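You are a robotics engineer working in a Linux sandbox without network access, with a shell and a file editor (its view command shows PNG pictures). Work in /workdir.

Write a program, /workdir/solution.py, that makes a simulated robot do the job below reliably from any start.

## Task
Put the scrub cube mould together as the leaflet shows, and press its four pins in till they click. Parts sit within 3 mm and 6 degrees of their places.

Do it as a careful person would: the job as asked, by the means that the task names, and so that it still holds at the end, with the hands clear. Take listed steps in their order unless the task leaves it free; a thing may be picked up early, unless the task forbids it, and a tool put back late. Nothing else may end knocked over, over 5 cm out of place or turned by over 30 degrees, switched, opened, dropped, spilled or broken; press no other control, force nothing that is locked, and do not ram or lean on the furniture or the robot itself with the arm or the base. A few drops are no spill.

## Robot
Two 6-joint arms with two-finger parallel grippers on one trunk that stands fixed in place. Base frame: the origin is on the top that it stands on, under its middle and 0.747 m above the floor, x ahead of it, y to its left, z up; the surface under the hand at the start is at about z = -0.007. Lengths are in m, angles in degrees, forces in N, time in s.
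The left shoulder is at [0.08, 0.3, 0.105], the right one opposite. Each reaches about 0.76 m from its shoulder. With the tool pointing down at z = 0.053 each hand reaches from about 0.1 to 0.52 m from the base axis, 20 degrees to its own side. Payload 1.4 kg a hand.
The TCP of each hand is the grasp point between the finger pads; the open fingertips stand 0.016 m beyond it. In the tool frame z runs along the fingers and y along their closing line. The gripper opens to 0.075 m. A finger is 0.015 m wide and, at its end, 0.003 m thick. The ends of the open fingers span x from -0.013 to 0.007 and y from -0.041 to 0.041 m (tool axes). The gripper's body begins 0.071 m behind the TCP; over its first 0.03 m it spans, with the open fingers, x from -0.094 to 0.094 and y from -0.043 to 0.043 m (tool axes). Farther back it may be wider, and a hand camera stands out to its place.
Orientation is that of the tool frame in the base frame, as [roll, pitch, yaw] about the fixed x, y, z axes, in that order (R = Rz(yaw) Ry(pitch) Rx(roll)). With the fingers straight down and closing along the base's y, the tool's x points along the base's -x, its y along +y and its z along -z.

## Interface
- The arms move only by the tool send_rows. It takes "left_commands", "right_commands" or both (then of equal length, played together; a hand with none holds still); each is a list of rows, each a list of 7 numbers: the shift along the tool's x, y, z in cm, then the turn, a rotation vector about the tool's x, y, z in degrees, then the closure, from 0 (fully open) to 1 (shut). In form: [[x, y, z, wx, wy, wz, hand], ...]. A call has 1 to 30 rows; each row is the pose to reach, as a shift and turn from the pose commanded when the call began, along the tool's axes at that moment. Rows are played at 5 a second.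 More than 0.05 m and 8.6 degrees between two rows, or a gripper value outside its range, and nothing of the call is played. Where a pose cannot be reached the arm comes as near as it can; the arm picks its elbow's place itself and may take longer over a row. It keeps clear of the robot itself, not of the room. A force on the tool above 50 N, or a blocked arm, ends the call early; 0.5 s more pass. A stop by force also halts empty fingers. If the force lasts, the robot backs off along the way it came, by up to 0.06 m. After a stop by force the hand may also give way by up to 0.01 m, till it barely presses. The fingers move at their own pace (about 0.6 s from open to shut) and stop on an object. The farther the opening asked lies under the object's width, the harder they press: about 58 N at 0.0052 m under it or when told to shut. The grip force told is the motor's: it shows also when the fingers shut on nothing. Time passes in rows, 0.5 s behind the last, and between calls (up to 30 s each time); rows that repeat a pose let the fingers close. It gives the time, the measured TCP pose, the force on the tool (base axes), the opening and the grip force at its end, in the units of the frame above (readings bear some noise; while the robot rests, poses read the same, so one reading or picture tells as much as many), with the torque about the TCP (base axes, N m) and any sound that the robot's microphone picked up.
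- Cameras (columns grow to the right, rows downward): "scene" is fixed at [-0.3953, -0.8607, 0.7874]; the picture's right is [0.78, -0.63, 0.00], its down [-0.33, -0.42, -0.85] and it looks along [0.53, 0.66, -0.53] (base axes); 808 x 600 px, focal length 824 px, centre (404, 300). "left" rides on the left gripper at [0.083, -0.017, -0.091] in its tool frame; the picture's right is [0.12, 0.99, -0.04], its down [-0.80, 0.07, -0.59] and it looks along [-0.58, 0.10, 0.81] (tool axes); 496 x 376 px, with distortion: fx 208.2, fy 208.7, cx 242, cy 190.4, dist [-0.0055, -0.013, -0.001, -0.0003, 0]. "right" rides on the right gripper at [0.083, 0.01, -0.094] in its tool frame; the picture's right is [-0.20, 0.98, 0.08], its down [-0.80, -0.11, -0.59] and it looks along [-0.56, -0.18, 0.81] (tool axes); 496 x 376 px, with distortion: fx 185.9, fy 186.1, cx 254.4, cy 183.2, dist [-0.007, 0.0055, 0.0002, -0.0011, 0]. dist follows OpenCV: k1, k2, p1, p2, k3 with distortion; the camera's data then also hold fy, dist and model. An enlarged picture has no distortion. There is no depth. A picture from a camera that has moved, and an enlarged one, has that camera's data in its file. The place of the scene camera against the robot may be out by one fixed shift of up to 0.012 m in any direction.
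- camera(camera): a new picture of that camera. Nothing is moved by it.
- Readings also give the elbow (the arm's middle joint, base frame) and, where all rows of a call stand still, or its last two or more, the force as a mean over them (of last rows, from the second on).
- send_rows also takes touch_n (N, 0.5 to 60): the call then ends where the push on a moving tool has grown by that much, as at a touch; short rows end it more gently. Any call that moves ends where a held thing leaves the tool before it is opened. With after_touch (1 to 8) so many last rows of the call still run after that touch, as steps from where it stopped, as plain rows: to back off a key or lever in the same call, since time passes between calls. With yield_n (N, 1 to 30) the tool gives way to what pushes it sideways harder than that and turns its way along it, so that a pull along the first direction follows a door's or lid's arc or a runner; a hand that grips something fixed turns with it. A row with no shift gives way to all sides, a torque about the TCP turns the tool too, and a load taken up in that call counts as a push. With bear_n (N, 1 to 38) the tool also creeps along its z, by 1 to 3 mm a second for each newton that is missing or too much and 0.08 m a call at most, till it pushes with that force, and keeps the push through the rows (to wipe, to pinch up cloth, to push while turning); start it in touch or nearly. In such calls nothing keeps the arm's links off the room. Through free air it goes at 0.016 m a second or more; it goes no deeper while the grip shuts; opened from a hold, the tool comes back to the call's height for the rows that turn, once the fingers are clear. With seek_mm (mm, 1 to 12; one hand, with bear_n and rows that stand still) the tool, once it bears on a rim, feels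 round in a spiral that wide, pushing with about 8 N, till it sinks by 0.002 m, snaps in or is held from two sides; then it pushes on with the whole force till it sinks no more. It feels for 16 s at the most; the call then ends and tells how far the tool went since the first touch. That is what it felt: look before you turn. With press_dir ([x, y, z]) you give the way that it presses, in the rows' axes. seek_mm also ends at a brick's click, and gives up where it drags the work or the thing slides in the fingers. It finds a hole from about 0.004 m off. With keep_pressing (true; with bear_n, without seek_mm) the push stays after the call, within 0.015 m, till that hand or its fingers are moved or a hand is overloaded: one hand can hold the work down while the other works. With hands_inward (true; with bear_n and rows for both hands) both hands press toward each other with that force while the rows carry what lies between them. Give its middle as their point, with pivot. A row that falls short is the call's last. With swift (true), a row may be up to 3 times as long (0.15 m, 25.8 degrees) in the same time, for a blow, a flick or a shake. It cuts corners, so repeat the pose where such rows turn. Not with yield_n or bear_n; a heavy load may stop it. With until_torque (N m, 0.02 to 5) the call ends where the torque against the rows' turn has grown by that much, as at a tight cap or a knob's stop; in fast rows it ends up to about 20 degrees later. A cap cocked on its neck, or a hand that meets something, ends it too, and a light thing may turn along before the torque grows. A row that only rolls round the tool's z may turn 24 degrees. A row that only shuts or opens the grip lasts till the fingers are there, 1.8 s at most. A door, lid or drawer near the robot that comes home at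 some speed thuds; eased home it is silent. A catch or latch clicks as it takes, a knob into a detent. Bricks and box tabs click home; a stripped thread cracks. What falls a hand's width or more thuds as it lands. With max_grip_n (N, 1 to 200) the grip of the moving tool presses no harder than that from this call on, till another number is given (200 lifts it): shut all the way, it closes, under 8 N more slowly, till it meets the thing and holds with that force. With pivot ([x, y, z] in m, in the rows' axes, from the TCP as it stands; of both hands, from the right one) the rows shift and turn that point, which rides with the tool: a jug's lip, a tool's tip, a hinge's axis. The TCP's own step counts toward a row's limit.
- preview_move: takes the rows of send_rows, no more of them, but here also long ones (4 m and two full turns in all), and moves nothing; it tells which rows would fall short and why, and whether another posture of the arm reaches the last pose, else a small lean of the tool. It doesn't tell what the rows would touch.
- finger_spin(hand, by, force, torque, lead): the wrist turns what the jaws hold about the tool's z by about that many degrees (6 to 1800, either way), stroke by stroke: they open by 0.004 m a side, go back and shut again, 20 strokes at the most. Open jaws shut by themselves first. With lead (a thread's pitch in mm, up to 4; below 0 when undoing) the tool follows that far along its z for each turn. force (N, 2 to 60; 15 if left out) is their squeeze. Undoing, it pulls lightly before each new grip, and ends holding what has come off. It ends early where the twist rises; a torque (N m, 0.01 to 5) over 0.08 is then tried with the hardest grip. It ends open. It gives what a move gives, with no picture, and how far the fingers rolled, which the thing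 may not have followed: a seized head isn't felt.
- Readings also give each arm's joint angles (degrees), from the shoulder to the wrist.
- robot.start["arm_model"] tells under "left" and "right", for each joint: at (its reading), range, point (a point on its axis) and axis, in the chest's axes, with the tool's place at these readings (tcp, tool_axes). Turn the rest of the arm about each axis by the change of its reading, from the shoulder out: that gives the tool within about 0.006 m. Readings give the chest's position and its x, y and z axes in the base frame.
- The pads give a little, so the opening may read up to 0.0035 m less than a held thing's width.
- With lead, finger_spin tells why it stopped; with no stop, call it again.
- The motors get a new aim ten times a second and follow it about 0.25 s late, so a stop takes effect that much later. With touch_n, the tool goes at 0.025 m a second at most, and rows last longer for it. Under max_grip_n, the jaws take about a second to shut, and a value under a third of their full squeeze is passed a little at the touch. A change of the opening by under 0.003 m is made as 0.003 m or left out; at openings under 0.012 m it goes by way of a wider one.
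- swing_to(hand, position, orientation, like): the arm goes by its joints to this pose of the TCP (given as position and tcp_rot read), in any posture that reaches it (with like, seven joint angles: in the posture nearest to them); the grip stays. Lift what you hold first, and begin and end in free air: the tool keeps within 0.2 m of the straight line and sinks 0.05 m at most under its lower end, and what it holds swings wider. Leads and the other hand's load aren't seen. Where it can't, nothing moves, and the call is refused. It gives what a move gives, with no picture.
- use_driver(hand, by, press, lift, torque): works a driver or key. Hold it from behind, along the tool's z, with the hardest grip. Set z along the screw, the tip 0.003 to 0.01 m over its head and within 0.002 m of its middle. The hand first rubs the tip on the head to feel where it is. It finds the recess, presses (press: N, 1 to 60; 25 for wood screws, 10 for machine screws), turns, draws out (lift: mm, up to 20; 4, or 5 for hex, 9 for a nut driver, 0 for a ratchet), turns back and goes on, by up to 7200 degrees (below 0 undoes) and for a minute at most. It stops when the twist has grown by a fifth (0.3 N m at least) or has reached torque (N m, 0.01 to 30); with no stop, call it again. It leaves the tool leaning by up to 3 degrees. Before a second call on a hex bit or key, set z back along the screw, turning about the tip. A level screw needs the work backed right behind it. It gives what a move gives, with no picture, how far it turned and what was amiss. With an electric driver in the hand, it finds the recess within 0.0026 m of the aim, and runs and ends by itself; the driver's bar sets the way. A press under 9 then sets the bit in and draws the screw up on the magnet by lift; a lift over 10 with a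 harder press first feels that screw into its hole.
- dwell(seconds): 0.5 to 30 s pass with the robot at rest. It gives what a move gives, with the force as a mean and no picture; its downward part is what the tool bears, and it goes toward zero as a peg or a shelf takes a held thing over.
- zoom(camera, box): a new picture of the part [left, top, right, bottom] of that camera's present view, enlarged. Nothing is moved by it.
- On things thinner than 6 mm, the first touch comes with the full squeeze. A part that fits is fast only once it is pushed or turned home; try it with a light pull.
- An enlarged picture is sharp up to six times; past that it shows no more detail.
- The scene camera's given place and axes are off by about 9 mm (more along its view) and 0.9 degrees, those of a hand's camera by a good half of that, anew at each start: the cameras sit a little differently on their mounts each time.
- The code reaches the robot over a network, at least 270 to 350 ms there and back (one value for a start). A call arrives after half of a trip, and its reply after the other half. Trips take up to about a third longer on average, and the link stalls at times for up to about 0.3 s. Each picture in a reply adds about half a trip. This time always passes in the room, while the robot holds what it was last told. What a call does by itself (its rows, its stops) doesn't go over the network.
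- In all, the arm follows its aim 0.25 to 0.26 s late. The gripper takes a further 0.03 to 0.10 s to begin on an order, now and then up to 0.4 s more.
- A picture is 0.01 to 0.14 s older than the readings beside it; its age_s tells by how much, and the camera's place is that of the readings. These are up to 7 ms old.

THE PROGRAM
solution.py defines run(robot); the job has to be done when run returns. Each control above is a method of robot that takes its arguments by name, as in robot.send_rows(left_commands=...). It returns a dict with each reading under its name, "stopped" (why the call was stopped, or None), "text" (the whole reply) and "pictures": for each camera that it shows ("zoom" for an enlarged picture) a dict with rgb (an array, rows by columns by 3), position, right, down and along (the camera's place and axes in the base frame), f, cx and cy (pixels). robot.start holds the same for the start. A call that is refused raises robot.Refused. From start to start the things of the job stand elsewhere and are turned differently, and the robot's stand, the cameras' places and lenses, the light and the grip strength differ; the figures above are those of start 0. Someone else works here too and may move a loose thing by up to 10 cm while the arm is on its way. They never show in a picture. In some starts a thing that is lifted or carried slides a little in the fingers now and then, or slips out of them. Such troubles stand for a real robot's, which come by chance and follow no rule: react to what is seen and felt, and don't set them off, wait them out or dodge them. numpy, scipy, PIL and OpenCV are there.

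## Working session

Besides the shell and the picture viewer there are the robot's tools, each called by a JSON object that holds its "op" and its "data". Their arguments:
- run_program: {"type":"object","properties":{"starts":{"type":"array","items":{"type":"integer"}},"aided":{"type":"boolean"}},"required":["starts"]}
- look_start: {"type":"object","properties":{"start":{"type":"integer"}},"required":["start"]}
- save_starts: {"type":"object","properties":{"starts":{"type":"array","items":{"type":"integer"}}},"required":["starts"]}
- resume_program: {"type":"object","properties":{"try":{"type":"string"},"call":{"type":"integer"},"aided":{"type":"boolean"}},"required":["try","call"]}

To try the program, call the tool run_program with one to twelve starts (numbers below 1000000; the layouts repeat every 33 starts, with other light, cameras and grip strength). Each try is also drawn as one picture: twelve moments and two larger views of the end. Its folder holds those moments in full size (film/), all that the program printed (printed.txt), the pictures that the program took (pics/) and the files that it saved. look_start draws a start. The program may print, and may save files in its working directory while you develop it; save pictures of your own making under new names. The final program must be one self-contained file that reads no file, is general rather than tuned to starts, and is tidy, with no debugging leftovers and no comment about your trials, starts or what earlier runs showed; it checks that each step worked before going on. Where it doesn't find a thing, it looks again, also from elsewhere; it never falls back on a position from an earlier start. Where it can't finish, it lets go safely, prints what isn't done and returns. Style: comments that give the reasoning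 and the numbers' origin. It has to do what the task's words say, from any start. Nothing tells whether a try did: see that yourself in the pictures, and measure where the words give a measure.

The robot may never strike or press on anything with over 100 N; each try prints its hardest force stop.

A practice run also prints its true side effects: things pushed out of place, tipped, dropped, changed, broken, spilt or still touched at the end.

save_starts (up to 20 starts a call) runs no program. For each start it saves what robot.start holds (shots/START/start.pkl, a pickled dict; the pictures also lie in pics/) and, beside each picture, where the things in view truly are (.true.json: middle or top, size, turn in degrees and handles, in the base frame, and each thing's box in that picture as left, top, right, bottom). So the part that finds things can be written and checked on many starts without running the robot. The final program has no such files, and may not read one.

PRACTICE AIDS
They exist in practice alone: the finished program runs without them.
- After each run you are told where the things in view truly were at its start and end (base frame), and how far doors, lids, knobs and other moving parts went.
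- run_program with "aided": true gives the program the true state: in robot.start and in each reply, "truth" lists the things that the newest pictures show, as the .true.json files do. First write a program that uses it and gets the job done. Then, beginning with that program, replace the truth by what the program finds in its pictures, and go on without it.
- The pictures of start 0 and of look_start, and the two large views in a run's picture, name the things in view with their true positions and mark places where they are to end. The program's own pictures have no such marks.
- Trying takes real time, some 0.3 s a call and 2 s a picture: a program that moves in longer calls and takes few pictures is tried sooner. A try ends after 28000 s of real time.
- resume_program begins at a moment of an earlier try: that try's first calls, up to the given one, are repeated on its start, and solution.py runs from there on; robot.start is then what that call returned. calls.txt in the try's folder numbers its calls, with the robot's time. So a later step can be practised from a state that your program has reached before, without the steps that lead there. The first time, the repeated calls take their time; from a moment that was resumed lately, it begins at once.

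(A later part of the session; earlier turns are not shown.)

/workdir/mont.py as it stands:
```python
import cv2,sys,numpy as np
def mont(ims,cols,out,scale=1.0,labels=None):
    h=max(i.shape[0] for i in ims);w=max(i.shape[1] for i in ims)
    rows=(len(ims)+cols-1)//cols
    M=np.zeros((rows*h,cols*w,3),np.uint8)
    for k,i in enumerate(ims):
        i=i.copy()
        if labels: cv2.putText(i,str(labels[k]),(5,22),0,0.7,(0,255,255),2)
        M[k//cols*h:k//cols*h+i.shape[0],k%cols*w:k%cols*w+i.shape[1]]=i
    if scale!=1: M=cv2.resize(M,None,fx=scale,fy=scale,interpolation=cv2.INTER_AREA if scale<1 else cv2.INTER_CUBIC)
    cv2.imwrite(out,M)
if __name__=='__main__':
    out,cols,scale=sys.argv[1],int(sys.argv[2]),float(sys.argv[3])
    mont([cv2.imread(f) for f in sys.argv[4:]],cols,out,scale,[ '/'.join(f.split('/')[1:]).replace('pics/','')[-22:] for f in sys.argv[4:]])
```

```bash
cd /workdir && cat src/i_hands.py
```

```text
# ---------------------------------------------------------------- handling

HOVER = 0.004  # the gap at which a hand or its load is steered over the place where it is to go down
# Where a part is tried in turn when it doesn't go in: mm along the pads, mm across them, degrees of yaw. The camera
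# tells least of a pin's tip along the pads, and of a plate's far end, which the fingers hide.
PIN_TRIES = [(0, 0, 0), (0, 0, 0), (2.5, 0, 0), (-2.5, 0, 0), (5, 0, 0), (-5, 0, 0)]
PLATE_TRIES = [(0, 0, 0), (0, 0, 0), (0, 0, 0.4), (0, 0, -0.4), (0, 0.8, 0), (0, -0.8, 0), (1.2, 0, 0), (-1.2, 0, 0)]
UPRIGHT_COSINE = math.cos(8 * DEG)
IN_PADS = (1, 0, 1, 0, 1, 0)  # the shifts and the turn that a part is free to make between the pads


def steer(arm, measure, tolerance, points=(TIPS,), rounds=5):
    """Bring the tool to the goal that measure gives each time anew, till these points of it are near enough."""
    for _ in range(rounds):
        goal = measure()
        misses = apply(arm.pose, points) - apply(goal, points)
        dbg("   steer", misses.ravel() / MM)
        if norm(misses[:, :2]).max() < tolerance and np.abs(misses[:, Z]).max() < tolerance + 1.5 * MM:
            break
        (arm.slide if norm(misses).max() > 0.007 else arm.nudge)(goal)
        tolerance *= 1.15
    return goal


def check_grip(arm):
    # The thinnest part is 4 mm thick, and the pads give by about one.
    if arm.held is not None and arm.width < 1.5 * MM:
        name, arm.held = arm.held.name, None
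        raise Setback(f"the {name} has slipped out of the fingers")


def feet(shape):
    """A pin's tip, or the two ends of a plate's lower edge."""
    if shape.name == "pin":
        return np.array([(0, 0, PIN_TIP * shape.unit)])
    return np.array([(-shape.half_length, 0, 0), (shape.half_length, 0, 0)])


class Hands(Bench):
    def __init__(self, robot):
        super().__init__(robot)
        self.move = None  # the last one begun
        self.known = set()  # the kinds of parts that have been looked for since anything may have moved them
        self.taken = []  # the parts as they were when they were picked off the table

    def refit(self, arm, part, reach):
        """Note and give the pose of a loose part as the hand's camera now sees it."""
        pin, others = part.shape.name == "pin", self.others(part) + self.other_hand(arm)[:1]
        picture = arm.look(apply(part.pose, 1.3 * part.shape.points) if pin else None)
        if pin or part.pose[Z, Z] < UPRIGHT_COSINE:
            attitude = frame(part.pose[:3, :3])
            place, share = fit_near([picture], [Part(part.shape, attitude)], frame(origin=part.pose[:3, 3]),
                                    (4, 4, 1.5, 0.7, 0.7, 6), reach, others)
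            pose = place @ attitude
        else:
            # What one arm has seen may be as much as 8 mm elsewhere for the other.
            guesses = part.pose @ shift(y=np.array([0, -reach, reach]) * MM)
            pose, _ = best_fit([picture], part.shape, guesses, STANDING_DOUBTS, 6, others)
            pose, share = fit_standing(picture, part.shape, pose, others, doubt=MM)
        dbg("refit", gap(part.pose, pose) / np.repeat([MM, DEG], 3), "%.2f" % share)
        if share < (0.4 if pin else 0.5):
            raise Setback(f"the {part.shape.name} isn't where it was")
        part.pose[:] = pose
        return pose

    def straddle(self, arm, part, grip):
        """Bring the open fingers down round a loose part, from high above it. Gives the pose meant for the tool."""
        tool = self.refit(arm, part, 7) @ grip
        heights = np.arange(0, LIFT, MM)
        over = heights[room_for_hand(arm, raised(tool, heights), 0, hulls_of([part])) < HOVER + 2 * MM].max(initial=0.012)
        # Beside a wall, the hand comes down well away from it, so as not to land on its top, and then goes up to it.
        sides = raised(tool, over) @ shift(y=np.array([-HOVER, HOVER]))
        away = np.diff(np.minimum(room_for_hand(arm, sides, arm.opening, self.boxes(arm, part)), HOVER))[0] / 2
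        for aside in (0, 0, 1.5 * MM, -1.5 * MM):
            arm.slide(raised(tool, over) @ shift(y=away))
            tool = self.refit(arm, part, 2) @ grip
            aim = tool @ shift(y=aside - away / 4)
            steer(arm, lambda: raised(aim, over), (0.9 if part.shape.name == "pin" else 1.2) * MM)
            arm.sink(aim, 2.5 * MM, way_up(aim))
            miss = apply(arm.pose, TIPS) - apply(aim, TIPS)
            dbg("straddle", "over %.0f away %.1f" % (over / MM, away / MM), miss / MM, arm.force)
            if norm(np.cross(miss, way_up(aim))) > 9 * MM:
                break  # The hand is sliding off something, which it would drag along.
            if miss @ way_up(aim) < 5.5 * MM:
                steer(arm, lambda: aim, (1.2 if part.shape.name == "pin" else 2.5) * MM, rounds=2)
                return tool
        raise Setback(f"the fingers have met something beside the {part.shape.name}")

    def pick(self, move):
        arm, part, shape, grip = move.arm, move.part, move.part.shape, move.grip @ move.kind.offset
        dbg("MOVE", shape.name, move.arm.hand, "%.1f" % move.merit, move.part.pose[:3, 3] / MM, "lean", round(math.acos(min(1, -move.grip[Z, Z])) / DEG), "w", round(move.kind.width / MM), twist(move.kind.offset)[[1, 5]] / (MM, DEG), (inv(self.base) @ move.goal)[:3, 3] / MM, (part.pose @ grip)[Z, :3])
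        self.move = move
        arm.failures.append(part.pose @ grip)
        self.travel(arm, arm.joints_for(raised(part.pose @ grip, LIFT)), opening=move.kind.opening)
        tool = self.straddle(arm, part, grip)
        if not arm.grip(move.kind.width):
            raise Setback(f"the fingers haven't closed on the {shape.name} as they should")
        self.forget(part)
        arm.held, arm.hold = shape, motion(twist(inv(arm.pose) @ tool) * IN_PADS) @ inv(move.grip)
        if self.handing:
            arm.partner.held = None
            arm.partner.set_opening(FULL_OPENING)
            self.part_hands()
        else:
            self.taken.append(part)
            self.withdraw(arm, tool)
        check_grip(arm)
        arm.failures.pop()

    def shove(self, move):
        arm, part = move.arm, move.part
        dbg("SHOVE", part.shape.name, arm.hand, "%.1f" % move.merit, part.pose[:3, 3] / MM, move.goal[:3, 3] / MM, (part.pose @ move.grip)[:3, Z])
        arm.failures.append(part.pose @ move.grip)
        self.travel(arm, arm.joints_for(raised(part.pose @ move.grip, LIFT)), opening=0.0)
        tool = self.straddle(arm, part, move.grip)
        way, spot = unit(gap(part.pose, move.goal)[:3]), apply(inv(self.see_tray(arm.look())[0]), part.pose[:3, 3])
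        # Sinking fingertips would jam the part against the tray, which is light and mustn't be dragged along.
        for goal in straight(tool, shift(z=3 * MM) @ move.goal @ move.grip, 0.02, 5 * DEG):
            arm.slide(goal, 0.005)
            dragged = (apply(self.see_tray(arm.look())[0], spot) - part.pose[:3, 3]) @ way
            dbg("shoved", gap(goal, arm.pose)[:3] / MM, arm.force, "%.1f" % (dragged / MM))
            if dragged > 0.01 and norm(spot) < 0.2:
                break
        arm.relax()
        self.withdraw(arm, arm.pose)
        self.known = set()

    def part_hands(self):
        """End a handover: the empty hand draws back and goes out of the way."""
        for arm in self.arms:
            if self.handing and arm.held is None:
                self.withdraw(arm, arm.pose)
                self.park(arm)
        self.handing = False

    def let_go(self, arm):
        with contextlib.suppress(Setback):
            arm.slide(arm.pose)
        arm.held = None
        arm.set_opening(min(arm.width + GAPE, FULL_OPENING))
        self.withdraw(arm, arm.pose)

    def withdraw(self, arm, start):
        """Raise the hand over this pose as far as it reaches, by LIFT at most."""
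        poses = raised(start, np.linspace(0, LIFT, 11))
        arm.slide(poses[max(0, np.cumprod(arm.slack(arm.joints_for(poses)) > 0).sum() - 1)], 0.008)

    def see_held(self, arm, picture=None):
        """The pose in the tool of the held part, which may have slid and turned in the plane of the pads."""
        shape, reach = arm.held, 6
        check_grip(arm)
        if shape.name == "pin":
            picture, reach = arm.look(apply(arm.pose @ arm.hold, 1.3 * shape.points)), 2
        elif picture is None:
            picture = arm.look()
        members = [Part(shape, arm.hold)]
        # The camera looks along the pads, so the grip tells the part's tilt better than a picture, unless it has slid.
        pose, share = fit([picture], members, arm.pose, (2, 0.3, 2, 0.2, 3 if shape.name == "pin" else 1, 0.3), reach, self.mould())
        slid = None, 0
        for x, z, angle in sorted(grid((0, -4, 4, -8, 8), (0, -4, 4, 8, 12), (0, -8, 8, -16, 16)).T, key=norm):
            guess = arm.pose @ shift(x * MM, 0, z * MM) @ turn(Y, angle * DEG)
            slid = best_of([slid, fit([picture], members, guess, (3, 0.3, 3, 0.2, 4, 0.3), reach, self.mould())])
            if max(share, slid[1]) > 0.68:
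                break
        dbg("held", twist(inv(arm.pose) @ pose) / np.repeat([MM, DEG], 3), "%.2f" % share)
        if slid[1] < max(share + 0.04, 0.6 if shape.name == "pin" else 0.45):
            if share < 0.45:
                raise Setback(f"the {shape.name} can't be made out between the fingers")
            slip, lasting = twist(inv(arm.pose) @ pose), (shape.name != "pin", 0, 0, 0, 0, 0)
        else:
            slip, lasting = twist(inv(arm.pose) @ slid[0]), IN_PADS
            dbg("slid", slip / np.repeat([MM, DEG], 3), "%.2f" % slid[1])
        seen, arm.hold = motion(slip) @ arm.hold, motion(slip * lasting) @ arm.hold
        return seen

    def glance_at_held(self, arm):
        """The same, where it will do to go by the grip if the fingers hide the part."""
        check_grip(arm)
        with contextlib.suppress(Setback):
            return self.see_held(arm)
        return arm.hold

    def see_mould(self, picture, reach, load=()):
        base, share = fit_near([picture], self.built, self.base, (4, 4, 3, 0.5, 0.5, 1.5), reach, load)
        dbg("mould", twist(inv(self.base) @ base) / np.repeat([MM, DEG], 3), "%.2f" % share)
        if share < 0.55:
            raise Setback("the mould isn't where it was")
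        self.base = base

    def place(self, arm, seat):
        """Set the held part into this seat of the mould."""
        shape, ends = arm.held, feet(arm.held)
        if shape.name == "pin":
            depth, tries, play = (-HEAD_HALF - PIN_TIP - PIN_PROUD) * self.unit, PIN_TRIES, 2.5 * MM
        else:
            depth, tries, play = GROOVE_DEPTH * self.unit if PLATES[shape.name][4] else shape.height, PLATE_TRIES, 1 * MM

        def seated(reach=2):
            """The tool's pose with the part in its seat. Both are seen from one place, so the camera's errors drop out."""
            picture = arm.look()
            hold = self.see_held(arm, picture)
            self.see_mould(picture, reach, [Part(shape, arm.pose @ hold)])
            return self.base @ seat @ inv(hold)

        arm.failures.append(self.base @ seat @ inv(arm.hold))
        self.travel(arm, arm.joints_for(shift(z=LIFT) @ self.base @ seat @ inv(arm.hold)))
        self.forget_clicks()
        drift = 0
        for forth, aside, yaw in np.array(tries) * (MM, MM, DEG):
            goal = seated(6)
            across = unit(goal[:3, Y] * (1, 1, 0))
            along = np.cross(across, (0, 0, 1))
            over = np.r_[(forth - drift) * along + aside * across + (0, 0, depth + HOVER), 0, 0, yaw]
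            arm.slide(shift(z=2 * MM) @ nudged(goal, over))
            goal = steer(arm, lambda: nudged(seated(), over), 0.75 * MM, apply(arm.hold, ends))
            # 7 mm too far makes the soft arm push with about 3 N.
            arm.sink(goal, depth + HOVER + 0.007)
            # Little is seen of a part that is in, so the hold measured before is the truer one.
            hold, goal = arm.hold, seated(3)
            misses = apply(arm.pose @ arm.hold, ends) - apply(goal @ arm.hold, ends)
            dbg("   at", (misses @ np.c_[along, across, (0, 0, 1)]).ravel() / MM, arm.force)
            if self.clicked() or misses[:, Z].max() < min(0.6 * depth, 0.012) and norm(misses[:, :2].mean(0)) < 4.5 * MM:
                if shape.name == "pin" and misses[0, Z] > 1.5 * MM:
                    # A pin that has only caught in the mouth of its hole would lean over when it is let go.
                    arm.push(arm.command, (2, 4, 6, 8, 8), apply(arm.hold, ends[0]))
                    dbg("   deeper", (apply(arm.pose @ arm.hold, ends) - apply(goal @ arm.hold, ends)).ravel() / MM, arm.force)
                    arm.relax()
                self.built.append(Part(shape, seat))
                self.unchecked = True
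                self.let_go(arm)
                return
            # The arm doesn't go quite straight down, and will stray in the same way the next time.
            drift += np.clip((misses.mean(0) @ along - forth) / 2, -play, play)
            arm.hold = hold
            arm.slide(shift(z=depth + 2 * HOVER - misses[:, Z].min()) @ arm.pose)
        raise Setback(f"the {shape.name} doesn't go in")

    def clicked(self):
        return any(arm.heard_click for arm in self.arms)

    def forget_clicks(self):
        for arm in self.arms:
            arm.heard_click = False

    def easiest_goal(self, arm, goals, merits):
        """Of these places for the held part, each with a merit of its own: the best, as (merit, pose)."""
        choices = [easiest(arm, arm.held, [goal], inv(arm.hold)[None], arm.width + GAPE, self.boxes(arm)) for goal in goals]
        return max(((ease[0] + merit, pose[0]) for (ease, pose), merit in zip(choices, merits)), key=lambda choice: choice[0])

    def put_back(self, arm):
        """Put the held part down where such a part has been taken from or, failing that, on the bare table."""
        places = [part.pose for part in self.taken[::-1] if part.shape is arm.held]
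        x, y, yaw, roll = grid(np.arange(0.13, 0.35, 0.05), np.arange(-0.45, 0.46, 0.075), range(0, 180, 45), (-90, 0, 90))
        spare = shift(x, y) @ turn(Z, yaw * DEG) @ turn(X, roll * DEG)
        spare = shift(z=self.table - apply(spare, arm.held.points)[..., Z].min(1)) @ spare
        neighbours = np.less(rooms_round(apply(spare, arm.held.points), 0, self.boxes(arm)), 0.015).sum(0)
        spare = spare[neighbours == 1]  # the table itself
        merit, pose = self.easiest_goal(arm, [*places, *spare], [*-np.arange(len(places)), *[LAST_RESORT] * len(spare)])
        if merit == -np.inf:
            raise Setback(f"the {arm.held.name} can't be put down as it is held")
        self.lay_down(arm, pose)
        self.known = set()

    def lay_down(self, arm, pose):
        dbg("LAY", pose[:3, 3] / MM, pose[:3, Z])
        goal = pose @ inv(arm.hold)
        arm.failures.append(goal)
        self.travel(arm, arm.joints_for(raised(goal, LIFT)))
        goal = pose @ inv(self.glance_at_held(arm))
        # The pegs that hold a plate in its tray are 12 mm high.
        steer(arm, lambda: raised(goal, 0.012 + HOVER), 1 * MM, rounds=1 if arm.held.name == "pin" else 4)
        arm.sink(goal, 0.005, way_up(goal))
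        dbg("laid", gap(goal, arm.pose)[:3] / MM, arm.force)
        self.loose.append(Part(arm.held, unspun(pose) if arm.held.name == "pin" else pose))
        self.let_go(arm)
        arm.failures.pop()

    def press(self, point, most):
        """Push down on this point of the mould with the shut fingertips, with this force at most, till after a click."""
        hover = 9 * MM  # a pin may stand some millimetres higher than it should
        tools = shift(*point) @ pointing_down(np.arange(0, 360, 15) * DEG) @ shift(PINCH[X, 3], 0, -FINGERTIP - hover)

        def merit(arm):
            # A push is commanded centimetres beyond the pose, and the robot refuses it if the hand would meet the arm there.
            room = np.fmin(clearances(arm, arm.joints_for(self.base @ tools), 0, []).min(1), FAR)
            distance = norm(apply(self.base, point) - arm.foot[:3, 3])
            return ease(arm, self.base @ tools, 0, self.boxes(arm), 0.012) + room / 0.01 - distance

        merits = np.array([merit(arm) for arm in self.arms])
        if merits.max() == -np.inf:
            raise Setback("no hand reaches the place to press")
        arm, tool = self.arms[merits.max(1).argmax()], tools[merits.max(0).argmax()]
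        arm.failures.append(self.base @ tool)
        self.travel(arm, arm.joints_for(shift(z=0.012) @ self.base @ tool), opening=0.0)

        def measure(reach=2):
            self.see_mould(arm.look(), reach)
            return self.base @ tool

        arm.slide(shift(z=2 * MM) @ measure(6))
        arm.sink(steer(arm, measure, 1.0 * MM), hover)
        rest, since_click = arm.command.copy(), 0
        for force in range(4, most + 1, 4):
            arm.push(rest, (force - 2, force))
            off = arm.tips_under(0.8 * force) - apply(self.base @ tool, TIPS)
            dbg("push", force, off / MM, arm.force, arm.reply.get("heard"))
            # The click comes up to 2 mm before the end. Over 8 mm off, the fingertips are about to slide from the pin.
            since_click += self.clicked()
            if since_click > 2 or norm(off[:2]) > 0.008 or off[Z] < -hover - 0.016:
                break
            # The load bends the arm aside, and the fingertips would tip the pin over with them.
            rest[:3, 3] = *(rest[:2, 3] - np.clip(1.5 * off[:2], -4 * MM, 4 * MM)), arm.reading[Z, 3]
        arm.relax()
        self.withdraw(arm, arm.pose)

    def inspect(self, part):
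        """The pose of a part of the mould in the frame of its seat, seen from a slant; None if it isn't there."""
        shape, middle = part.shape, apply(self.base @ part.pose, part.shape.points.mean(0))
        arm = self.arm_for(middle)
        slant = (lambda sights: sights[:, Z]) if shape.name == "pin" else lambda sights: np.abs(sights @ (self.base @ part.pose)[:3, Y])
        self.view(arm, middle, (0.24, 0.28), lambda postures, sights: slant(sights))
        picture = arm.look(apply(self.base, self.built[0].shape.points))
        self.see_mould(picture, 6)
        rest = [Part(other.shape, self.base @ other.pose) for other in self.built if other is not part]
        guesses = self.base @ part.pose @ shift(z=np.array([0, 5, 10, -5, -10]) * MM)
        pose, share = best_fit([picture], shape, guesses, (0.5, 0.3, 5, 0.3, 2, 0.2), 3, rest)
        dbg("rises", shape.name, (apply(inv(self.base @ part.pose) @ pose, feet(shape)) - feet(shape))[:, Z] / MM, "%.2f" % share)
        return inv(self.base @ part.pose) @ pose if share > 0.55 else None
```

```bash
cd /workdir && cat src/g_bench.py; cat src/z_log.py; cat pr.sh sumr.sh; cat exp/h2.py
```

```text
# ---------------------------------------------------------------- the bench

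PARKED = np.array([-75, -20, 100, 70, 90, 0]) * DEG  # either arm, swung out to its own side with the hand raised
TALLEST = 0.075  # nothing of the kit stands higher above the table


def facing(pose, like):
    """Of the two poses that look the same for a part with two like ends, the one nearer to another."""
    return pose if pose[:3, X] @ like[:3, X] > 0 else pose @ turn(Z, math.pi)


def tray_side(name):
    return LEFT if name == "pin" or PLATES[name][4] else RIGHT


class Bench:
    """The two arms, and what their cameras have told of the things on the table."""

    def __init__(self, robot):
        self.arms = left, right = Arm(robot, "left"), Arm(robot, "right")
        left.partner, right.partner = right, left
        self.table, self.base, self.unit, self.shapes = 0.0, None, MM, {}
        self.built = []  # the mould so far, in the base's frame
        self.unchecked = False  # whether its last part has yet to be found home
        self.loose = []  # the parts seen elsewhere, in the robot's frame
        self.trays, self.tray_homes = {}, {}  # by side
        self.handing = False  # whether both arms are at work, to hand a plate over
        self.random = np.random.default_rng(0)

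    def mould(self):
        return [Part(shape, self.base @ pose) for shape, pose in self.built]

    def others(self, without=None):
        return [part for part in [*self.mould(), *self.loose, *self.trays.values()] if part is not without]

    def on_base(self, part):
        return np.all(np.abs(apply(inv(self.base), part.pose[:3, 3])[:2]) < np.array(BASE_HALF) * self.unit)

    def loose_parts(self, name):
        return [part for part in self.loose if part.shape.name == name]

    def forget(self, part):
        self.loose = [other for other in self.loose if other is not part]

    def other_hand(self, arm):
        """In a handover, the other hand and then what it holds; at other times that is parked out of the way."""
        other = arm.partner
        load = [] if other.held is None else [Part(other.held, other.pose @ other.hold)]
        return [Part(hand_shape(), other.pose), *load] if self.handing else []

    def boxes(self, arm, without=None, high=False):
        """All that the arm has to keep clear of; with high, it stays above whatever may stand on the table."""
        other = arm.partner
        boxes = [*FIXTURES, (self.tray_homes.get(LEFT, NEAREST_TRAY), *SIDE_TABLE), (arm.foot, *FOOT), (other.foot, *FOOT),
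                 (other.foot, *TURRET), (other.true_links(other.joints)[1], *BOOM),
                 (shift(), (-1, -1, -1), (1, 1, self.table + TALLEST * high))]
        return boxes + hulls_of(self.others(without))

    def arm_for(self, point):
        return self.arms[int(point[Y] < 0)]

    def park(self, arm):
        if np.abs(arm.joints - PARKED).max() > 10 * DEG:
            arm.follow(route(arm, PARKED, self.boxes(arm, high=True) + hulls_of(self.other_hand(arm))))

    def travel(self, arm, posture, high=False, opening=None):
        """Bring one arm to a posture, the other out of its way first."""
        if opening is not None:
            arm.opening = opening
        if not self.handing:
            self.park(arm.partner)
        arm.follow(route(arm, posture, self.boxes(arm, high=high) + hulls_of(self.other_hand(arm))))

    def view(self, arm, target, distances, merit=lambda postures, sights: -sights[:, Z]):
        """Go to look at the target, as steeply as may be unless another merit is given."""
        postures, sights = viewpoints(arm, target, distances, self.boxes(arm, high=True) + hulls_of(self.other_hand(arm)))
        folded = np.maximum(0.15 - arm.wrist_reach(postures), 0)
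        self.travel(arm, postures[np.argmax(merit(postures, sights) - 10 * folded - 0.01 * norm(postures - arm.joints))], high=True)

    def calibrate(self, arm, hint):
        """Look at the bare base from seven sides, to learn how this arm errs. Gives the base's pose and scale."""
        shape, targets = base_shape(1.0), itertools.cycle([hint, (0.29, 0.1, 0), (0.29, -0.1, 0), (0.29, 0.3, 0)])
        base, pictures, sightings, visited = None, [], [], []

        def novelty(postures, sights):
            return norm((postures[:, None] - visited) * (1, 1, 1, 1, 1, 0.5)).min(1) - 3 * sights[:, Z]

        for _ in range(20):
            try:
                if base is None:
                    self.view(arm, next(targets), [0.32])
                else:
                    self.view(arm, base[:3, 3], (0.24, 0.28, 0.32), novelty)
            except Setback:
                base = None
                continue
            picture = arm.look()
            pictures.append(picture)
            visited.append(arm.joints)
            base = find_base(picture, shape, BASE_HEIGHT * MM)
            if base is None:
                dbg("no base")
                continue
            base = facing(base, turn(Z, -90 * DEG))
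            sightings.append((arm.joints_for(arm.reading), inv(picture.pose) @ base))
            tips = find_fingertips(arm, pictures) if len(sightings) >= 7 else None
            if tips is None:
                continue
            fitted, scale, worst = calibrate(arm, sightings, tips, shift(*base[:2, 3], 0.014) @ turn(Z, yaw_of(base)))
            dbg("calib", arm.hand, fitted[:3, 3] / MM, round(yaw_of(fitted) / DEG, 1), "scale %.4f worst %.1f" % (scale, worst), arm.joint_errors / DEG)
            keep("calib", hand=arm.hand, base=fitted, scale=scale, je=arm.joint_errors, me=arm.mount_error, sightings=sightings, tips=tips)
            if worst < 7:
                # The base is white, which tells this camera's colour cast.
                spots = picture.project(apply(base, grid(np.linspace(-0.09, 0.09, 10), (-0.04, 0, 0.04), [0]).T))
                arm.gains, arm.calibrated = 215 / np.median(sample(picture.rgb, spots[picture.shows(spots)]), 0), True
                # Sightings can't tell a shift that all readings share, but in the first posture they give the tool's place truly.
                change = shift(*gap(arm.pose_at(arm.joints_by(arm.foot_error @ arm.first_reading)), arm.first_reading)[:3])
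                arm.restand(change)
                dbg("restand", change[:3, 3] / MM, (change @ fitted)[:3, 3] / MM)
                return change @ fitted, scale
            # The sightings disagree, so the base has been moved between them.
            sightings = sightings[3:]
        raise Setback(f"the {arm.hand} camera doesn't find the base")

    def set_up(self):
        left, right = self.arms
        by_right, right_scale = self.calibrate(right, (0.29, 0.05, 0))
        by_left, left_scale = self.calibrate(left, by_right[:3, 3])
        # The arms still disagree by some millimetres; both are to tell of one frame.
        self.base = by_left
        if norm(gap(by_left, by_right)[:3]) < 0.035:
            self.base = nudged(by_left, gap(by_left, by_right) / 2)
            left.restand(self.base @ inv(by_left))
            right.restand(self.base @ inv(by_right))
        scale = (left_scale + right_scale) / 2
        self.unit, self.table = scale * MM, self.base[Z, 3] - BASE_HEIGHT * scale * MM
        self.shapes = {"pin": pin_shape(scale), **{name: plate_shape(name, scale) for name in PLATES}}
        self.built = [Part(base_shape(scale), np.eye(4))]

    def outlooks(self, side):
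        """Yield pictures of the table from one place after another, beginning on this side of the base."""
        spots = grid(np.arange(TABLE[0][X], TABLE[1][X], 0.015), np.arange(TABLE[0][Y], TABLE[1][Y], 0.015), [self.table]).T
        # The trays stand about 0.27 m beside the base. A place grows less likely each time that a picture shows it.
        distances = norm(spots[:, :2] - self.base[:2, 3] - (0, side * 0.27))
        odds = np.exp(-distances / 0.15) * np.where(distances < 0.15, 3, 1)

        def merit(postures, sights):
            shown = arm.would_see(postures, spots) @ odds
            return shown / (shown.max() + 1e-12) - sights[:, Z]

        for _ in range(16):
            target = spots[odds.argmax()] + self.random.normal(size=3) * (0.01, 0.01, 0)
            arm = self.arm_for(target)
            try:
                self.view(arm, target, (0.3, 0.33), merit)
            except Setback:
                odds[norm(spots - target) < 0.06] /= 5
                continue
            odds[arm.would_see(arm.joints, spots)] /= 5
            yield arm.look()

    def survey(self, wanted):
        """Look for standing plates until as many of each kind are known as wanted says."""
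        found, parts, floor = [], [], self.table + TRAY[2] * self.unit
        self.loose = [part for part in self.loose if part.shape.name not in wanted]

        def scan(picture):
            """Note the plates of which both ends show, and give those of which that has yet to be."""
            seen = [sighting for name in wanted for sighting in find_plates(picture, self.shapes[name], floor, self.others())
                    if not self.on_base(sighting[1])]
            found.extend((score, part) for score, part in seen if picture.shows(picture.project(beyond_ends(part, 0.005))).all())
            return [part for _, part in seen if not any(same_place(other.pose, part.pose) for _, other in found)]

        for picture in itertools.islice(self.outlooks(tray_side(next(iter(wanted)))), 6):
            if glimpsed := scan(picture):
                ends = np.concatenate([beyond_ends(part, 0.015) for part in glimpsed])
                arm = self.arm_for(ends.mean(0))
                with contextlib.suppress(Setback):
                    self.view(arm, ends.mean(0), (0.24, 0.28), lambda postures, sights: arm.would_see(postures, ends).mean(1) - sights[:, Z])
                    scan(arm.look())
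            parts = []
            for _, part in sorted(found, key=lambda sighting: -sighting[0]):
                if not any(same_place(other.pose, part.pose) for other in parts):
                    parts.append(part)
            if all(sum(part.shape.name == name for part in parts) >= count for name, count in wanted.items()):
                break
        self.loose += parts

    def examine_plate(self, arm, shape, middle):
        """Look from both its sides at a plate that has its middle near this pose, and give it as it lies."""
        points, pictures = apply(middle @ centred(shape).pose, shape.points[::25]), []
        for side in np.outer((-1, 1), unit(np.cross(middle[:3, X], (0, 0, 1)))):
            self.view(arm, middle[:3, 3], (0.2, 0.24, 0.28),
                      lambda postures, sights: np.minimum(sights @ side, 0.4) - sights[:, Z] + arm.would_see(postures, points).mean(1))
            pictures.append(arm.look())
        pose = find_fallen(pictures, shape, middle[Z, 3], self.others() + self.other_hand(arm)[:1])
        if pose is None:
            raise Setback(f"the {shape.name} can't be made out")
        return Part(shape, pose)

    def survey_fallen(self, name, count):
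        """Look for plates that lie anyhow, first between their tray and the mould, until this many loose ones are known."""
        shape, outlooks = self.shapes[name], self.outlooks(tray_side(name) / 2)
        while len(self.loose_parts(name)) < count and (picture := next(outlooks, None)):
            for middle in fallen_guesses(picture, shape, self.table + 0.03, self.others())[:1]:
                with contextlib.suppress(Setback):
                    self.loose.append(self.examine_plate(self.arm_for(middle[:3, 3]), shape, middle))

    def place_tray(self, side):
        """Most plates stand in the slots of their tray, so while all are there they tell where it is."""
        plates = [part for part in self.loose if part.shape.name in PLATES and tray_side(part.shape.name) == side]
        poses = sorted((facing(part.pose, turn(Z, -90 * DEG)) for part in plates), key=lambda pose: pose[X, 3])
        if len(poses) != len(TRAY_SLOTS[side]):
            return
        middles = [apply(pose, (0, -slot * self.unit, 0)) for pose, slot in zip(poses, TRAY_SLOTS[side])]
        pose = shift(*np.median(middles, 0)[:2], self.table) @ turn(Z, np.median([yaw_of(pose) for pose in poses]))
        self.trays[side] = Part(tray_shape(self.unit / MM, side), pose)
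        self.tray_homes.setdefault(side, pose.copy())

    def see_tray(self, picture):
        """The left tray's pose by this picture, and the length of its outline that was found there."""
        tray, others = self.trays[LEFT], self.others(self.trays[LEFT])
        pose, share = fit_near([picture], [Part(tray.shape, np.eye(4))], tray.pose, (15, 15, 1.5, 0.3, 0.3, 5), 15, others)
        return pose, share * len(Outline(picture, tray.shape, pose, others).uv) * 2.5 * self.unit

    def find_mould(self):
        """Look where the mould is now."""
        x, y = self.base[:2, 3]
        for dx, dy in [(0, 0), (0, 0.08), (0, -0.08), (-0.06, 0), (0.06, 0)]:
            arm = min(self.arms, key=lambda arm: abs(arm.shoulder[Y, 3] - y - dy) + 0.3 * (arm.held is not None))
            try:
                self.view(arm, (x + dx, y + dy, self.table), (0.3, 0.33))
            except Setback:
                continue
            picture = arm.look()
            guesses = [self.base, *(facing(pose, self.base) for pose in base_guesses(picture, self.built[0].shape, self.base[Z, 3]))]
            for shape, seat in [part for part in self.built if part.shape.name in PLATES][-1:]:
                plates = find_plates(picture, shape, (self.base @ seat)[Z, 3], [], 0)
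                guesses += [facing(plate.pose, self.base @ seat) @ inv(seat) for _, plate in plates]
            fits = [fit([picture], self.built, guess, (8, 8, 3, 0.5, 0.5, 3), 8) for guess in guesses]
            pose, share = max(fits, key=lambda result: result[1])
            dbg("find mould", gap(self.base, pose) / np.repeat([MM, DEG], 3), np.array([f[1] for f in fits]))
            if share > 0.65:
                self.base = pose
                return
        raise Setback("the mould can't be found")

    def hidden_share(self, arm, points, sights):
        """For each direction of sight, the share of the points that known things hide."""
        eyes, ends = (points - 0.1 * sights[:, None]).reshape(-1, 3), np.tile(points, (len(sights), 1))
        hidden = [blocked(apply(inv(pose), eyes), apply(inv(pose), ends), np.array([box])) for pose, *box in self.boxes(arm)]
        return np.any(hidden, 0).reshape(len(sights), -1).mean(1)

    def examine_pins(self, near):
        """Look closely from two sides at what seems to be a pin, and note the pins that are there."""
        arm, pictures = self.arm_for(near), []
        patch = grid(*(near[:2, None] + np.linspace(-0.012, 0.012, 4)), [self.table + 0.012]).T

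        def merit(postures, sights):
            apart = sum(np.arccos(np.clip(sights @ unit(near - picture.pose[:3, 3]), math.cos(40 * DEG), 1)) for picture in pictures)
            return apart - sights[:, Z] - self.hidden_share(arm, patch, sights)

        for _ in range(2):
            self.view(arm, near, (0.2, 0.24, 0.28), merit)
            pictures.append(arm.look(near + grid(*[(-0.03, 0.03)] * 3).T))
        for pose in find_pins(pictures, self.shapes["pin"], near, self.table, [part for part in self.others() if part.shape.name != "pin"]):
            if np.all(norm(self.known_pins() - pose[:3, 3]) > 0.012):
                self.loose.append(Part(self.shapes["pin"], pose))

    def known_pins(self):
        return np.reshape([part.pose[:3, 3] for part in self.others() if part.shape.name == "pin"], (-1, 3))

    def survey_pins(self, count, pictures=None):
        """Look for pins until this many loose ones are known."""
        self.loose = [part for part in self.loose if part.shape.name != "pin"]
        for picture in itertools.islice(self.outlooks(LEFT), pictures):
            # Half of its outline tells the tray's place to about 5 mm.
            (shape, known), (pose, length) = self.trays[LEFT], self.see_tray(picture)
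            if length > 0.45 and norm(apply(pose, shape.points) - apply(known, shape.points)).max() > 0.01:
                dbg("TRAY moved", gap(known, pose) / np.repeat([MM, DEG], 3))
                known[:] = shift(*pose[:2, 3], self.table) @ turn(Z, yaw_of(pose))
            for spot in red_spots(picture):
                eye, ray = picture.pose[:3, 3], picture.ray(spot)
                near = eye + ray * (self.table + 0.025 - eye[Z]) / min(ray[Z], -0.01)
                if on_table(near) and np.all(norm(np.cross(self.known_pins() - eye, ray)) > 0.014):
                    with contextlib.suppress(Setback):
                        self.examine_pins(near)
            if len(self.loose_parts("pin")) >= count:
                return


import pickle as _pickle, time as _time
class _Logged:
    def __init__(self, robot):
        self._r = robot; self.start = robot.start; self.Refused = robot.Refused
        self.log = [('start', {}, self._strip(robot.start))]
        self.notes = []
    def _strip(self, r):
        o = dict(r)
        o['pictures'] = {k: {a: (b if a != 'rgb' else cv2.imencode('.jpg', b[:, :, ::-1], [cv2.IMWRITE_JPEG_QUALITY, 93, cv2.IMWRITE_JPEG_SAMPLING_FACTOR, cv2.IMWRITE_JPEG_SAMPLING_FACTOR_444])[1].tobytes()) for a, b in v.items()} for k, v in r.get('pictures', {}).items()}
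        return o
    def __getattr__(self, name):
        f = getattr(self._r, name)
        def g(**kw):
            try:
                r = f(**kw)
            except Exception as e:
                self.log.append((name, kw, {'refused': str(e)})); raise
            self.log.append((name, kw, self._strip(r)))
            return r
        return g
_run = run
_L = None
def dbg(*a):
    print('[%d]' % (len(_L.log) - 1), *a)
def dbg_index():
    return len(_L.log) - 1
def keep(name, **kw):
    import copy
    _L.notes.append((len(_L.log) - 1, name, copy.deepcopy(kw)))
def run(robot):
    global _L
    np.set_printoptions(precision=2, suppress=True, linewidth=200)
    L = _L = _Logged(robot); t0 = _time.time(); c0 = _time.process_time()
    try:
        _run(L)
    except BaseException:
        import traceback; print('CRASH', traceback.format_exc())
    finally:
        _pickle.dump((L.log, L.notes), open('log.pkl', 'wb'))
        print('wall %.0f cpu %.0f calls %d' % (_time.time() - t0, _time.process_time() - c0, len(L.log)))
        print(' ' * 3000)
def save_state(job):
    keep("state", job={k: ([(p.shape.name, p.pose) for p in v] if k in ("built", "loose", "taken") else {s: p.pose for s, p in v.items()} if k == "trays" else v) for k, v in job.__dict__.items() if k not in ("arms", "shapes", "move")},
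         move=job.move and (job.move.part.shape.name, job.move.part.pose, job.move.goal),
         arms=[{k: (v.name if k == "held" and v else v) for k, v in a.__dict__.items() if k not in ("robot", "partner", "lens", "reply", "full_view")} for a in job.arms])
#!/bin/bash
# pr.sh run from to [exclude regex]
cut -c1-190 runs/$1/printed.txt | sed 's/ *$//' | awk -F'[][]' -v a=$2 -v b=$3 '$2>=a && $2<=b' | grep -Ev "${4:-^$}" | sed -E 's/ +/ /g'
#!/bin/bash
for d in $(ls -d runs/$1_* | sort -V); do echo "== $d"; grep -E "SETBACK|STOP|CRASH|INJECT|OFFER|SHOVE|TRAY|Error|[Dd]one|slid |^wall |no base" $d/printed.txt | cut -c1-${2:-170} | sed 's/ *$//'; done
"""which sphere is nearest to which box at a call"""
import sys; sys.path.insert(0,'.')
from dev import *
S=loadsrc(); MM=S.MM; np.set_printoptions(precision=1,suppress=True)
def jobat(log,notes,call):
    st=[n for j,m,n in notes if m=='state' and j<=call][-1]
    job=S.Job(Replay(log)); job.__dict__.update(st['job']); sc=job.unit/MM
    job.shapes={'pin':S.pin_shape(sc),**{n:S.plate_shape(n,sc) for n in S.PLATES}}; sh=dict(job.shapes,base=S.base_shape(sc))
    job.trays={s:S.Part(S.tray_shape(sc,s),p) for s,p in ({1:job.tray[0][1]} if getattr(job,'tray',0) else job.trays).items()}; job.tray_homes={s:(job.tray_homes[s] if np.ndim(job.tray_homes.get(s))==2 else p.pose.copy()) for s,p in job.trays.items()}
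    for k in('built','loose','taken'): setattr(job,k,[S.Part(sh[n],p) for n,p in getattr(job,k)])
    j=call
    while 'left_position' not in log[j][2]: j-=1
    for a,d in zip(job.arms,st['arms']):
        a.__dict__.update(d); a.held=a.held and sh[a.held]; a.read(log[j][2])
    return job
if __name__=='__main__':
  for arg in sys.argv[1:]:
    run,call,h=arg.split(':'); log,notes=loadlog('runs/'+run); job=jobat(log,notes,int(call)); a=job.arms[h=='r']
    c,r=S.arm_spheres(a,a.true_links(a.joints[None]),a.width,np.zeros((0,4))); c=c[0]; out=[]
    for bi,(pose,lo,hi) in enumerate(job.boxes(a)):
        loc=S.apply(S.inv(pose),c); be=np.maximum(lo-loc,loc-hi); d=S.norm(np.maximum(be,0))+np.minimum(be.max(1),0)-r; d[:5]=1; k=d.argmin()
        out.append((d[k],lo,hi,S.apply(S.inv(a.pose),c[k])))
    print(arg,'force',a.force,'table',job.table/MM,'joints',a.joints/S.DEG)
    for d,lo,hi,p in sorted(out,key=lambda o:o[0])[:4]: print('  %.1f'%(d/MM),np.array(lo)/MM,np.array(hi)/MM,'tool',p/MM)
```

```bash
cd /workdir && ./pr.sh 030_start24 380 760 "steer|held|mould|push|refit" | head -70; cat dev.py | head -60
```

```text
[380] pin [115.24 486.48 10.25] [-0.54 -0.84 -0. ] [0.93 0.62] [1.15 0.63] miss 0.4
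[380] MOVE pin left -2.1 [195.78 393.62 48.45] lean 0 w 19 [0. 0.] [-87.42 -92.66 37.31] [ 0.04 0. -1. ]
[385] straddle over 23 away 0.0 [-0.38 0.3 -0.51] [-0.8 -0.6 1.2]
[387] gripped 17.8
[389] DELIVER -2.7
[405] at [0.16 0.28 0.51] [1.1 0.6 8.7]
[426] rises pin [-9.06] 0.93
[426] MOVE pin left -16.1 [351.62 668.57 7.08] lean 62 w 19 [0. 0.] [ 87.42 -92.66 37.31] [ 0.46 -0. -0.89]
[433] straddle over 22 away 0.0 [-1.14 -0.38 1.83] [0.6 1.2 1.3]
[436] gripped 17.6
[438] DELIVER -9.7
[457] at [ 2.88 -1.02 0.12] [-1.3 0.7 3.6]
[476] rises pin [-9.2] 0.85
[476] MOVE pin left -5.0 [115.24 486.48 10.25] lean 90 w 19 [0. 0.] [-345.67 69.52 -3.81] [-0. -0. -1.]
[482] straddle over 21 away 0.0 [-0.47 -0.23 -1.59] [-0.2 -1.5 1.5]
[484] gripped 17.7
[486] DELIVER -inf
[486] LAY [349.24 563.55 14.21] [-0.97 0.26 0. ]
[490] laid [-0.76 -0.18 -1.41] [-0.2 0.7 1.3]
[493] MOVE pin left -5.0 [349.24 563.55 14.21] lean 58 w 19 [0. 0.] [-87.42 92.66 37.31] [ 0.53 -0. -0.85]
[500] straddle over 23 away 0.0 [-1.46 1.42 1.92] [-0.7 2.5 2.9]
[503] gripped 17.6
[505] DELIVER -1.2
[521] at [ 1.58 0.18 -2.28] [-1.7 0.2 3.1]
[540] rises pin [-8.72] 0.84
[540] MOVE pin left -27.4 [222.92 478.36 15.01] lean 75 w 8 [0. 0.] [-345.27 72.13 -3.64] [-0.27 -0. -0.96]
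[546] straddle over 15 away -2.3 [-0.2 0.11 0.65] [-0.4 -0.5 2.2]
[548] gripped 7.3
[550] DELIVER -inf
[550] LAY [349.24 563.55 14.21] [-0.97 0.26 0. ]
[554] laid [-0.14 0.95 -1.09] [ 1.8 -0.3 1.9]
[557] MOVE pin left -16.6 [349.24 563.55 14.21] lean 62 w 19 [0. 0.] [ 87.42 -92.66 37.31] [ 0.47 -0. -0.88]
[564] straddle over 22 away 0.0 [0.44 0.26 2.35] [-1.5 -0.3 2.5]
[566] gripped 17.5
[568] DELIVER -19.6
[591] at [ 5.41 -0.05 -1.31] [-6.6 3. 7.8]
[606] at [ 9.28 -6.07 12.77] [-2.6 3.6 9.1]
[624] at [11.22 -6.59 12.99] [-1.4 2.4 8.8]
[642] at [ 2.09 -4.82 12.88] [-3.7 3.3 9.9]
[663] at [ 9.85 -4.4 13.07] [-2.4 2.8 9.6]
[685] at [-10.94 -5. 1.4 ] [-0.4 3.6 4.6]
[686] SETBACK the pin doesn't go in
[693] plate cross divider [279.52 175.01 19.28] 0.4 score 1.00 share 0.65
[693] plate cross divider [284.2 217.72 20.52] 0.6 score 0.91 share 0.85
[693] plate cross divider [278.44 258.55 20.1 ] 0.2 score 0.61 share 0.58
[694] slid [ 0.39 -0.05 -1.47 0.03 3.02 -0.12] 0.75
[694] DELIVER -inf
[694] LAY [262.85 568.01 14.21] [-0.71 0.71 0. ]
[698] laid [-1.04 0.22 -0.55] [-0.5 -1. 2.3]
[707] pin [266.24 571.53 13.45] [-0.71 0.7 -0.01] [0.85 0.69] [0.86 0.71] miss 0.3
[707] MOVE pin left -20.6 [266.24 571.53 13.45] lean 90 w 19 [0. 0.] [-248.27 -8.09 -3.55] [-0.01 -0. -1. ]
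[715] straddle over 21 away 0.0 [ 0.17 -0.35 0.3 ] [0. 0.1 0.2]
[717] gripped 17.5
[719] DELIVER -inf
[719] LAY [267.83 465.59 14.21] [-0.26 -0.97 0. ]
[723] laid [ 0.09 -1.07 0.2 ] [-0.5 0.4 3.2]
[726] MOVE pin left -20.0 [267.83 465.59 14.21] lean 90 w 19 [0. 0.] [-248.27 -8.09 -3.55] [ 0. 0. -1.]
[731] straddle over 21 away 0.0 [ 0.54 0.04 -1.13] [0.1 0.2 1.7]
[733] gripped 17.5
[735] DELIVER -inf
[735] LAY [270.54 465.24 14.21] [ 0. -1. 0.]
[739] laid [-0.6 -0.95 0.1 ] [-0.8 0.4 3.1]
[742] MOVE pin left -20.0 [270.54 465.24 14.21] lean 90 w 19 [0. 0.] [-248.27 -8.09 -3.55] [-0. 0. -1.]
[748] straddle over 21 away 0.0 [-0.54 -0.93 -1.18] [0.8 1.2 1.8]
[750] gripped 17.5
[752] DELIVER -inf
[752] LAY [259.8 560.59 14.21] [-1. -0. 0.]
[756] laid [ 1.11 -0.79 -0.32] [0.6 1.6 4. ]
[759] MOVE pin left -20.0 [259.8 560.59 14.21] lean 90 w 19 [0. 0.] [-248.27 -8.09 -3.55] [-0. 0. -1.]
import sys,json,pickle,glob,cv2,numpy as np
sys.path.insert(0,'src')
from mont import mont
np.set_printoptions(precision=4,suppress=True,linewidth=200)
def loadpic(path):
    d=json.load(open(path+'.json')); d={k:(np.array(v) if isinstance(v,list) else v) for k,v in d.items()}
    d['rgb']=cv2.imread(path+'.png')[:,:,::-1].copy(); return d
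def rundir(n):
    return glob.glob('runs/%03d_*'%int(n))[0] if str(n).isdigit() else n
def loadlog(n):
    return pickle.load(open(rundir(n)+'/log.pkl','rb'))
def dec(p):
    p=dict(p); p['rgb']=cv2.imdecode(np.frombuffer(p['rgb'],np.uint8),1)[:,:,::-1].copy(); return p
def getpic(log,i):
    return dec(list(log[i][2]['pictures'].values())[0])
def loadsrc(*names):
    import types
    m=types.ModuleType('sol'); m.dbg=lambda *a:print(*a); m.notes=[]; m.keep=lambda n,**k:m.notes.append((0,n,k)); m.dbg_index=lambda:0
    for f in names or sorted(glob.glob('src/[a-y]_*.py')):
        exec(compile(open(f).read(),f,'exec'),m.__dict__)
    return m
def drawol(im,o,k=1):
    for uv,f in zip(o.uv,getattr(o,'found',np.ones(len(o.uv),bool))):
        cv2.circle(im,tuple(np.int32(((uv+0.5)*k-0.5)*16)),10,(0,255,0) if f else (0,0,255),-1,cv2.LINE_AA,4)
def bgr(p,k=1):
    return cv2.resize(np.clip(p.rgb,0,255).astype(np.uint8)[:,:,::-1],None,fx=k,fy=k,interpolation=cv2.INTER_CUBIC)
class Replay:
    """a fake robot that hands out logged pictures"""
    def __init__(s,log):
        s.log=log; s.start=dict(log[0][2]); s.start['pictures']={k:dec(v) for k,v in s.start['pictures'].items()}
    def zoom(s,**k): return {'pictures':{'zoom':getpic(s.log,s.i)}}
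    def look(s,arm,i):
        j=i
        while 'left_position' not in s.log[j][2]: j-=1
        arm.read(s.log[j][2]); s.i=i; p=arm.look(); p.index=i; return p
def truth(log,name,upto=None):
    for l in log[:upto][::-1] if upto else log:
        t=[t for t in l[2].get('truth',[]) if t['name']==name]
        if t: return t
def drawfit(im,note,k=1,index=None):
    for i,uv,found in note['uv']:
        if index is None or i==index:
            for p,f in zip(uv,found): cv2.circle(im,tuple(np.int32(((p+0.5)*k-0.5)*16)),10,(0,255,0) if f else (0,0,255),-1,cv2.LINE_AA,4)
def pics(S,log,notes):
    """index -> Picture as the program had it"""
    out={}
    for i,n,k in notes:
        if n=='pic':
            p=S.Picture(getpic(log,i),k['gains']); p.pose=k['pose']; p.index=i; p.note=k
            if 'hidden' in k: p.hidden=np.unpackbits(k['hidden'])[:p.hidden.size].reshape(p.hidden.shape)
            else:
              for piece in S.gripper_pieces(k['width']): p.hide(S.apply(S.inv(k['mount']),piece),0.0015)
            out[i]=p
    return out
def alltruth(log):
    T={}
    for l in log:
        for t in l[2].get('truth',[]): T[t['name'],tuple(t['centre'])]=t
    return list(T.values())
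def scatter(x,y,c=None,size=(520,420),equal=False,name=''):
```

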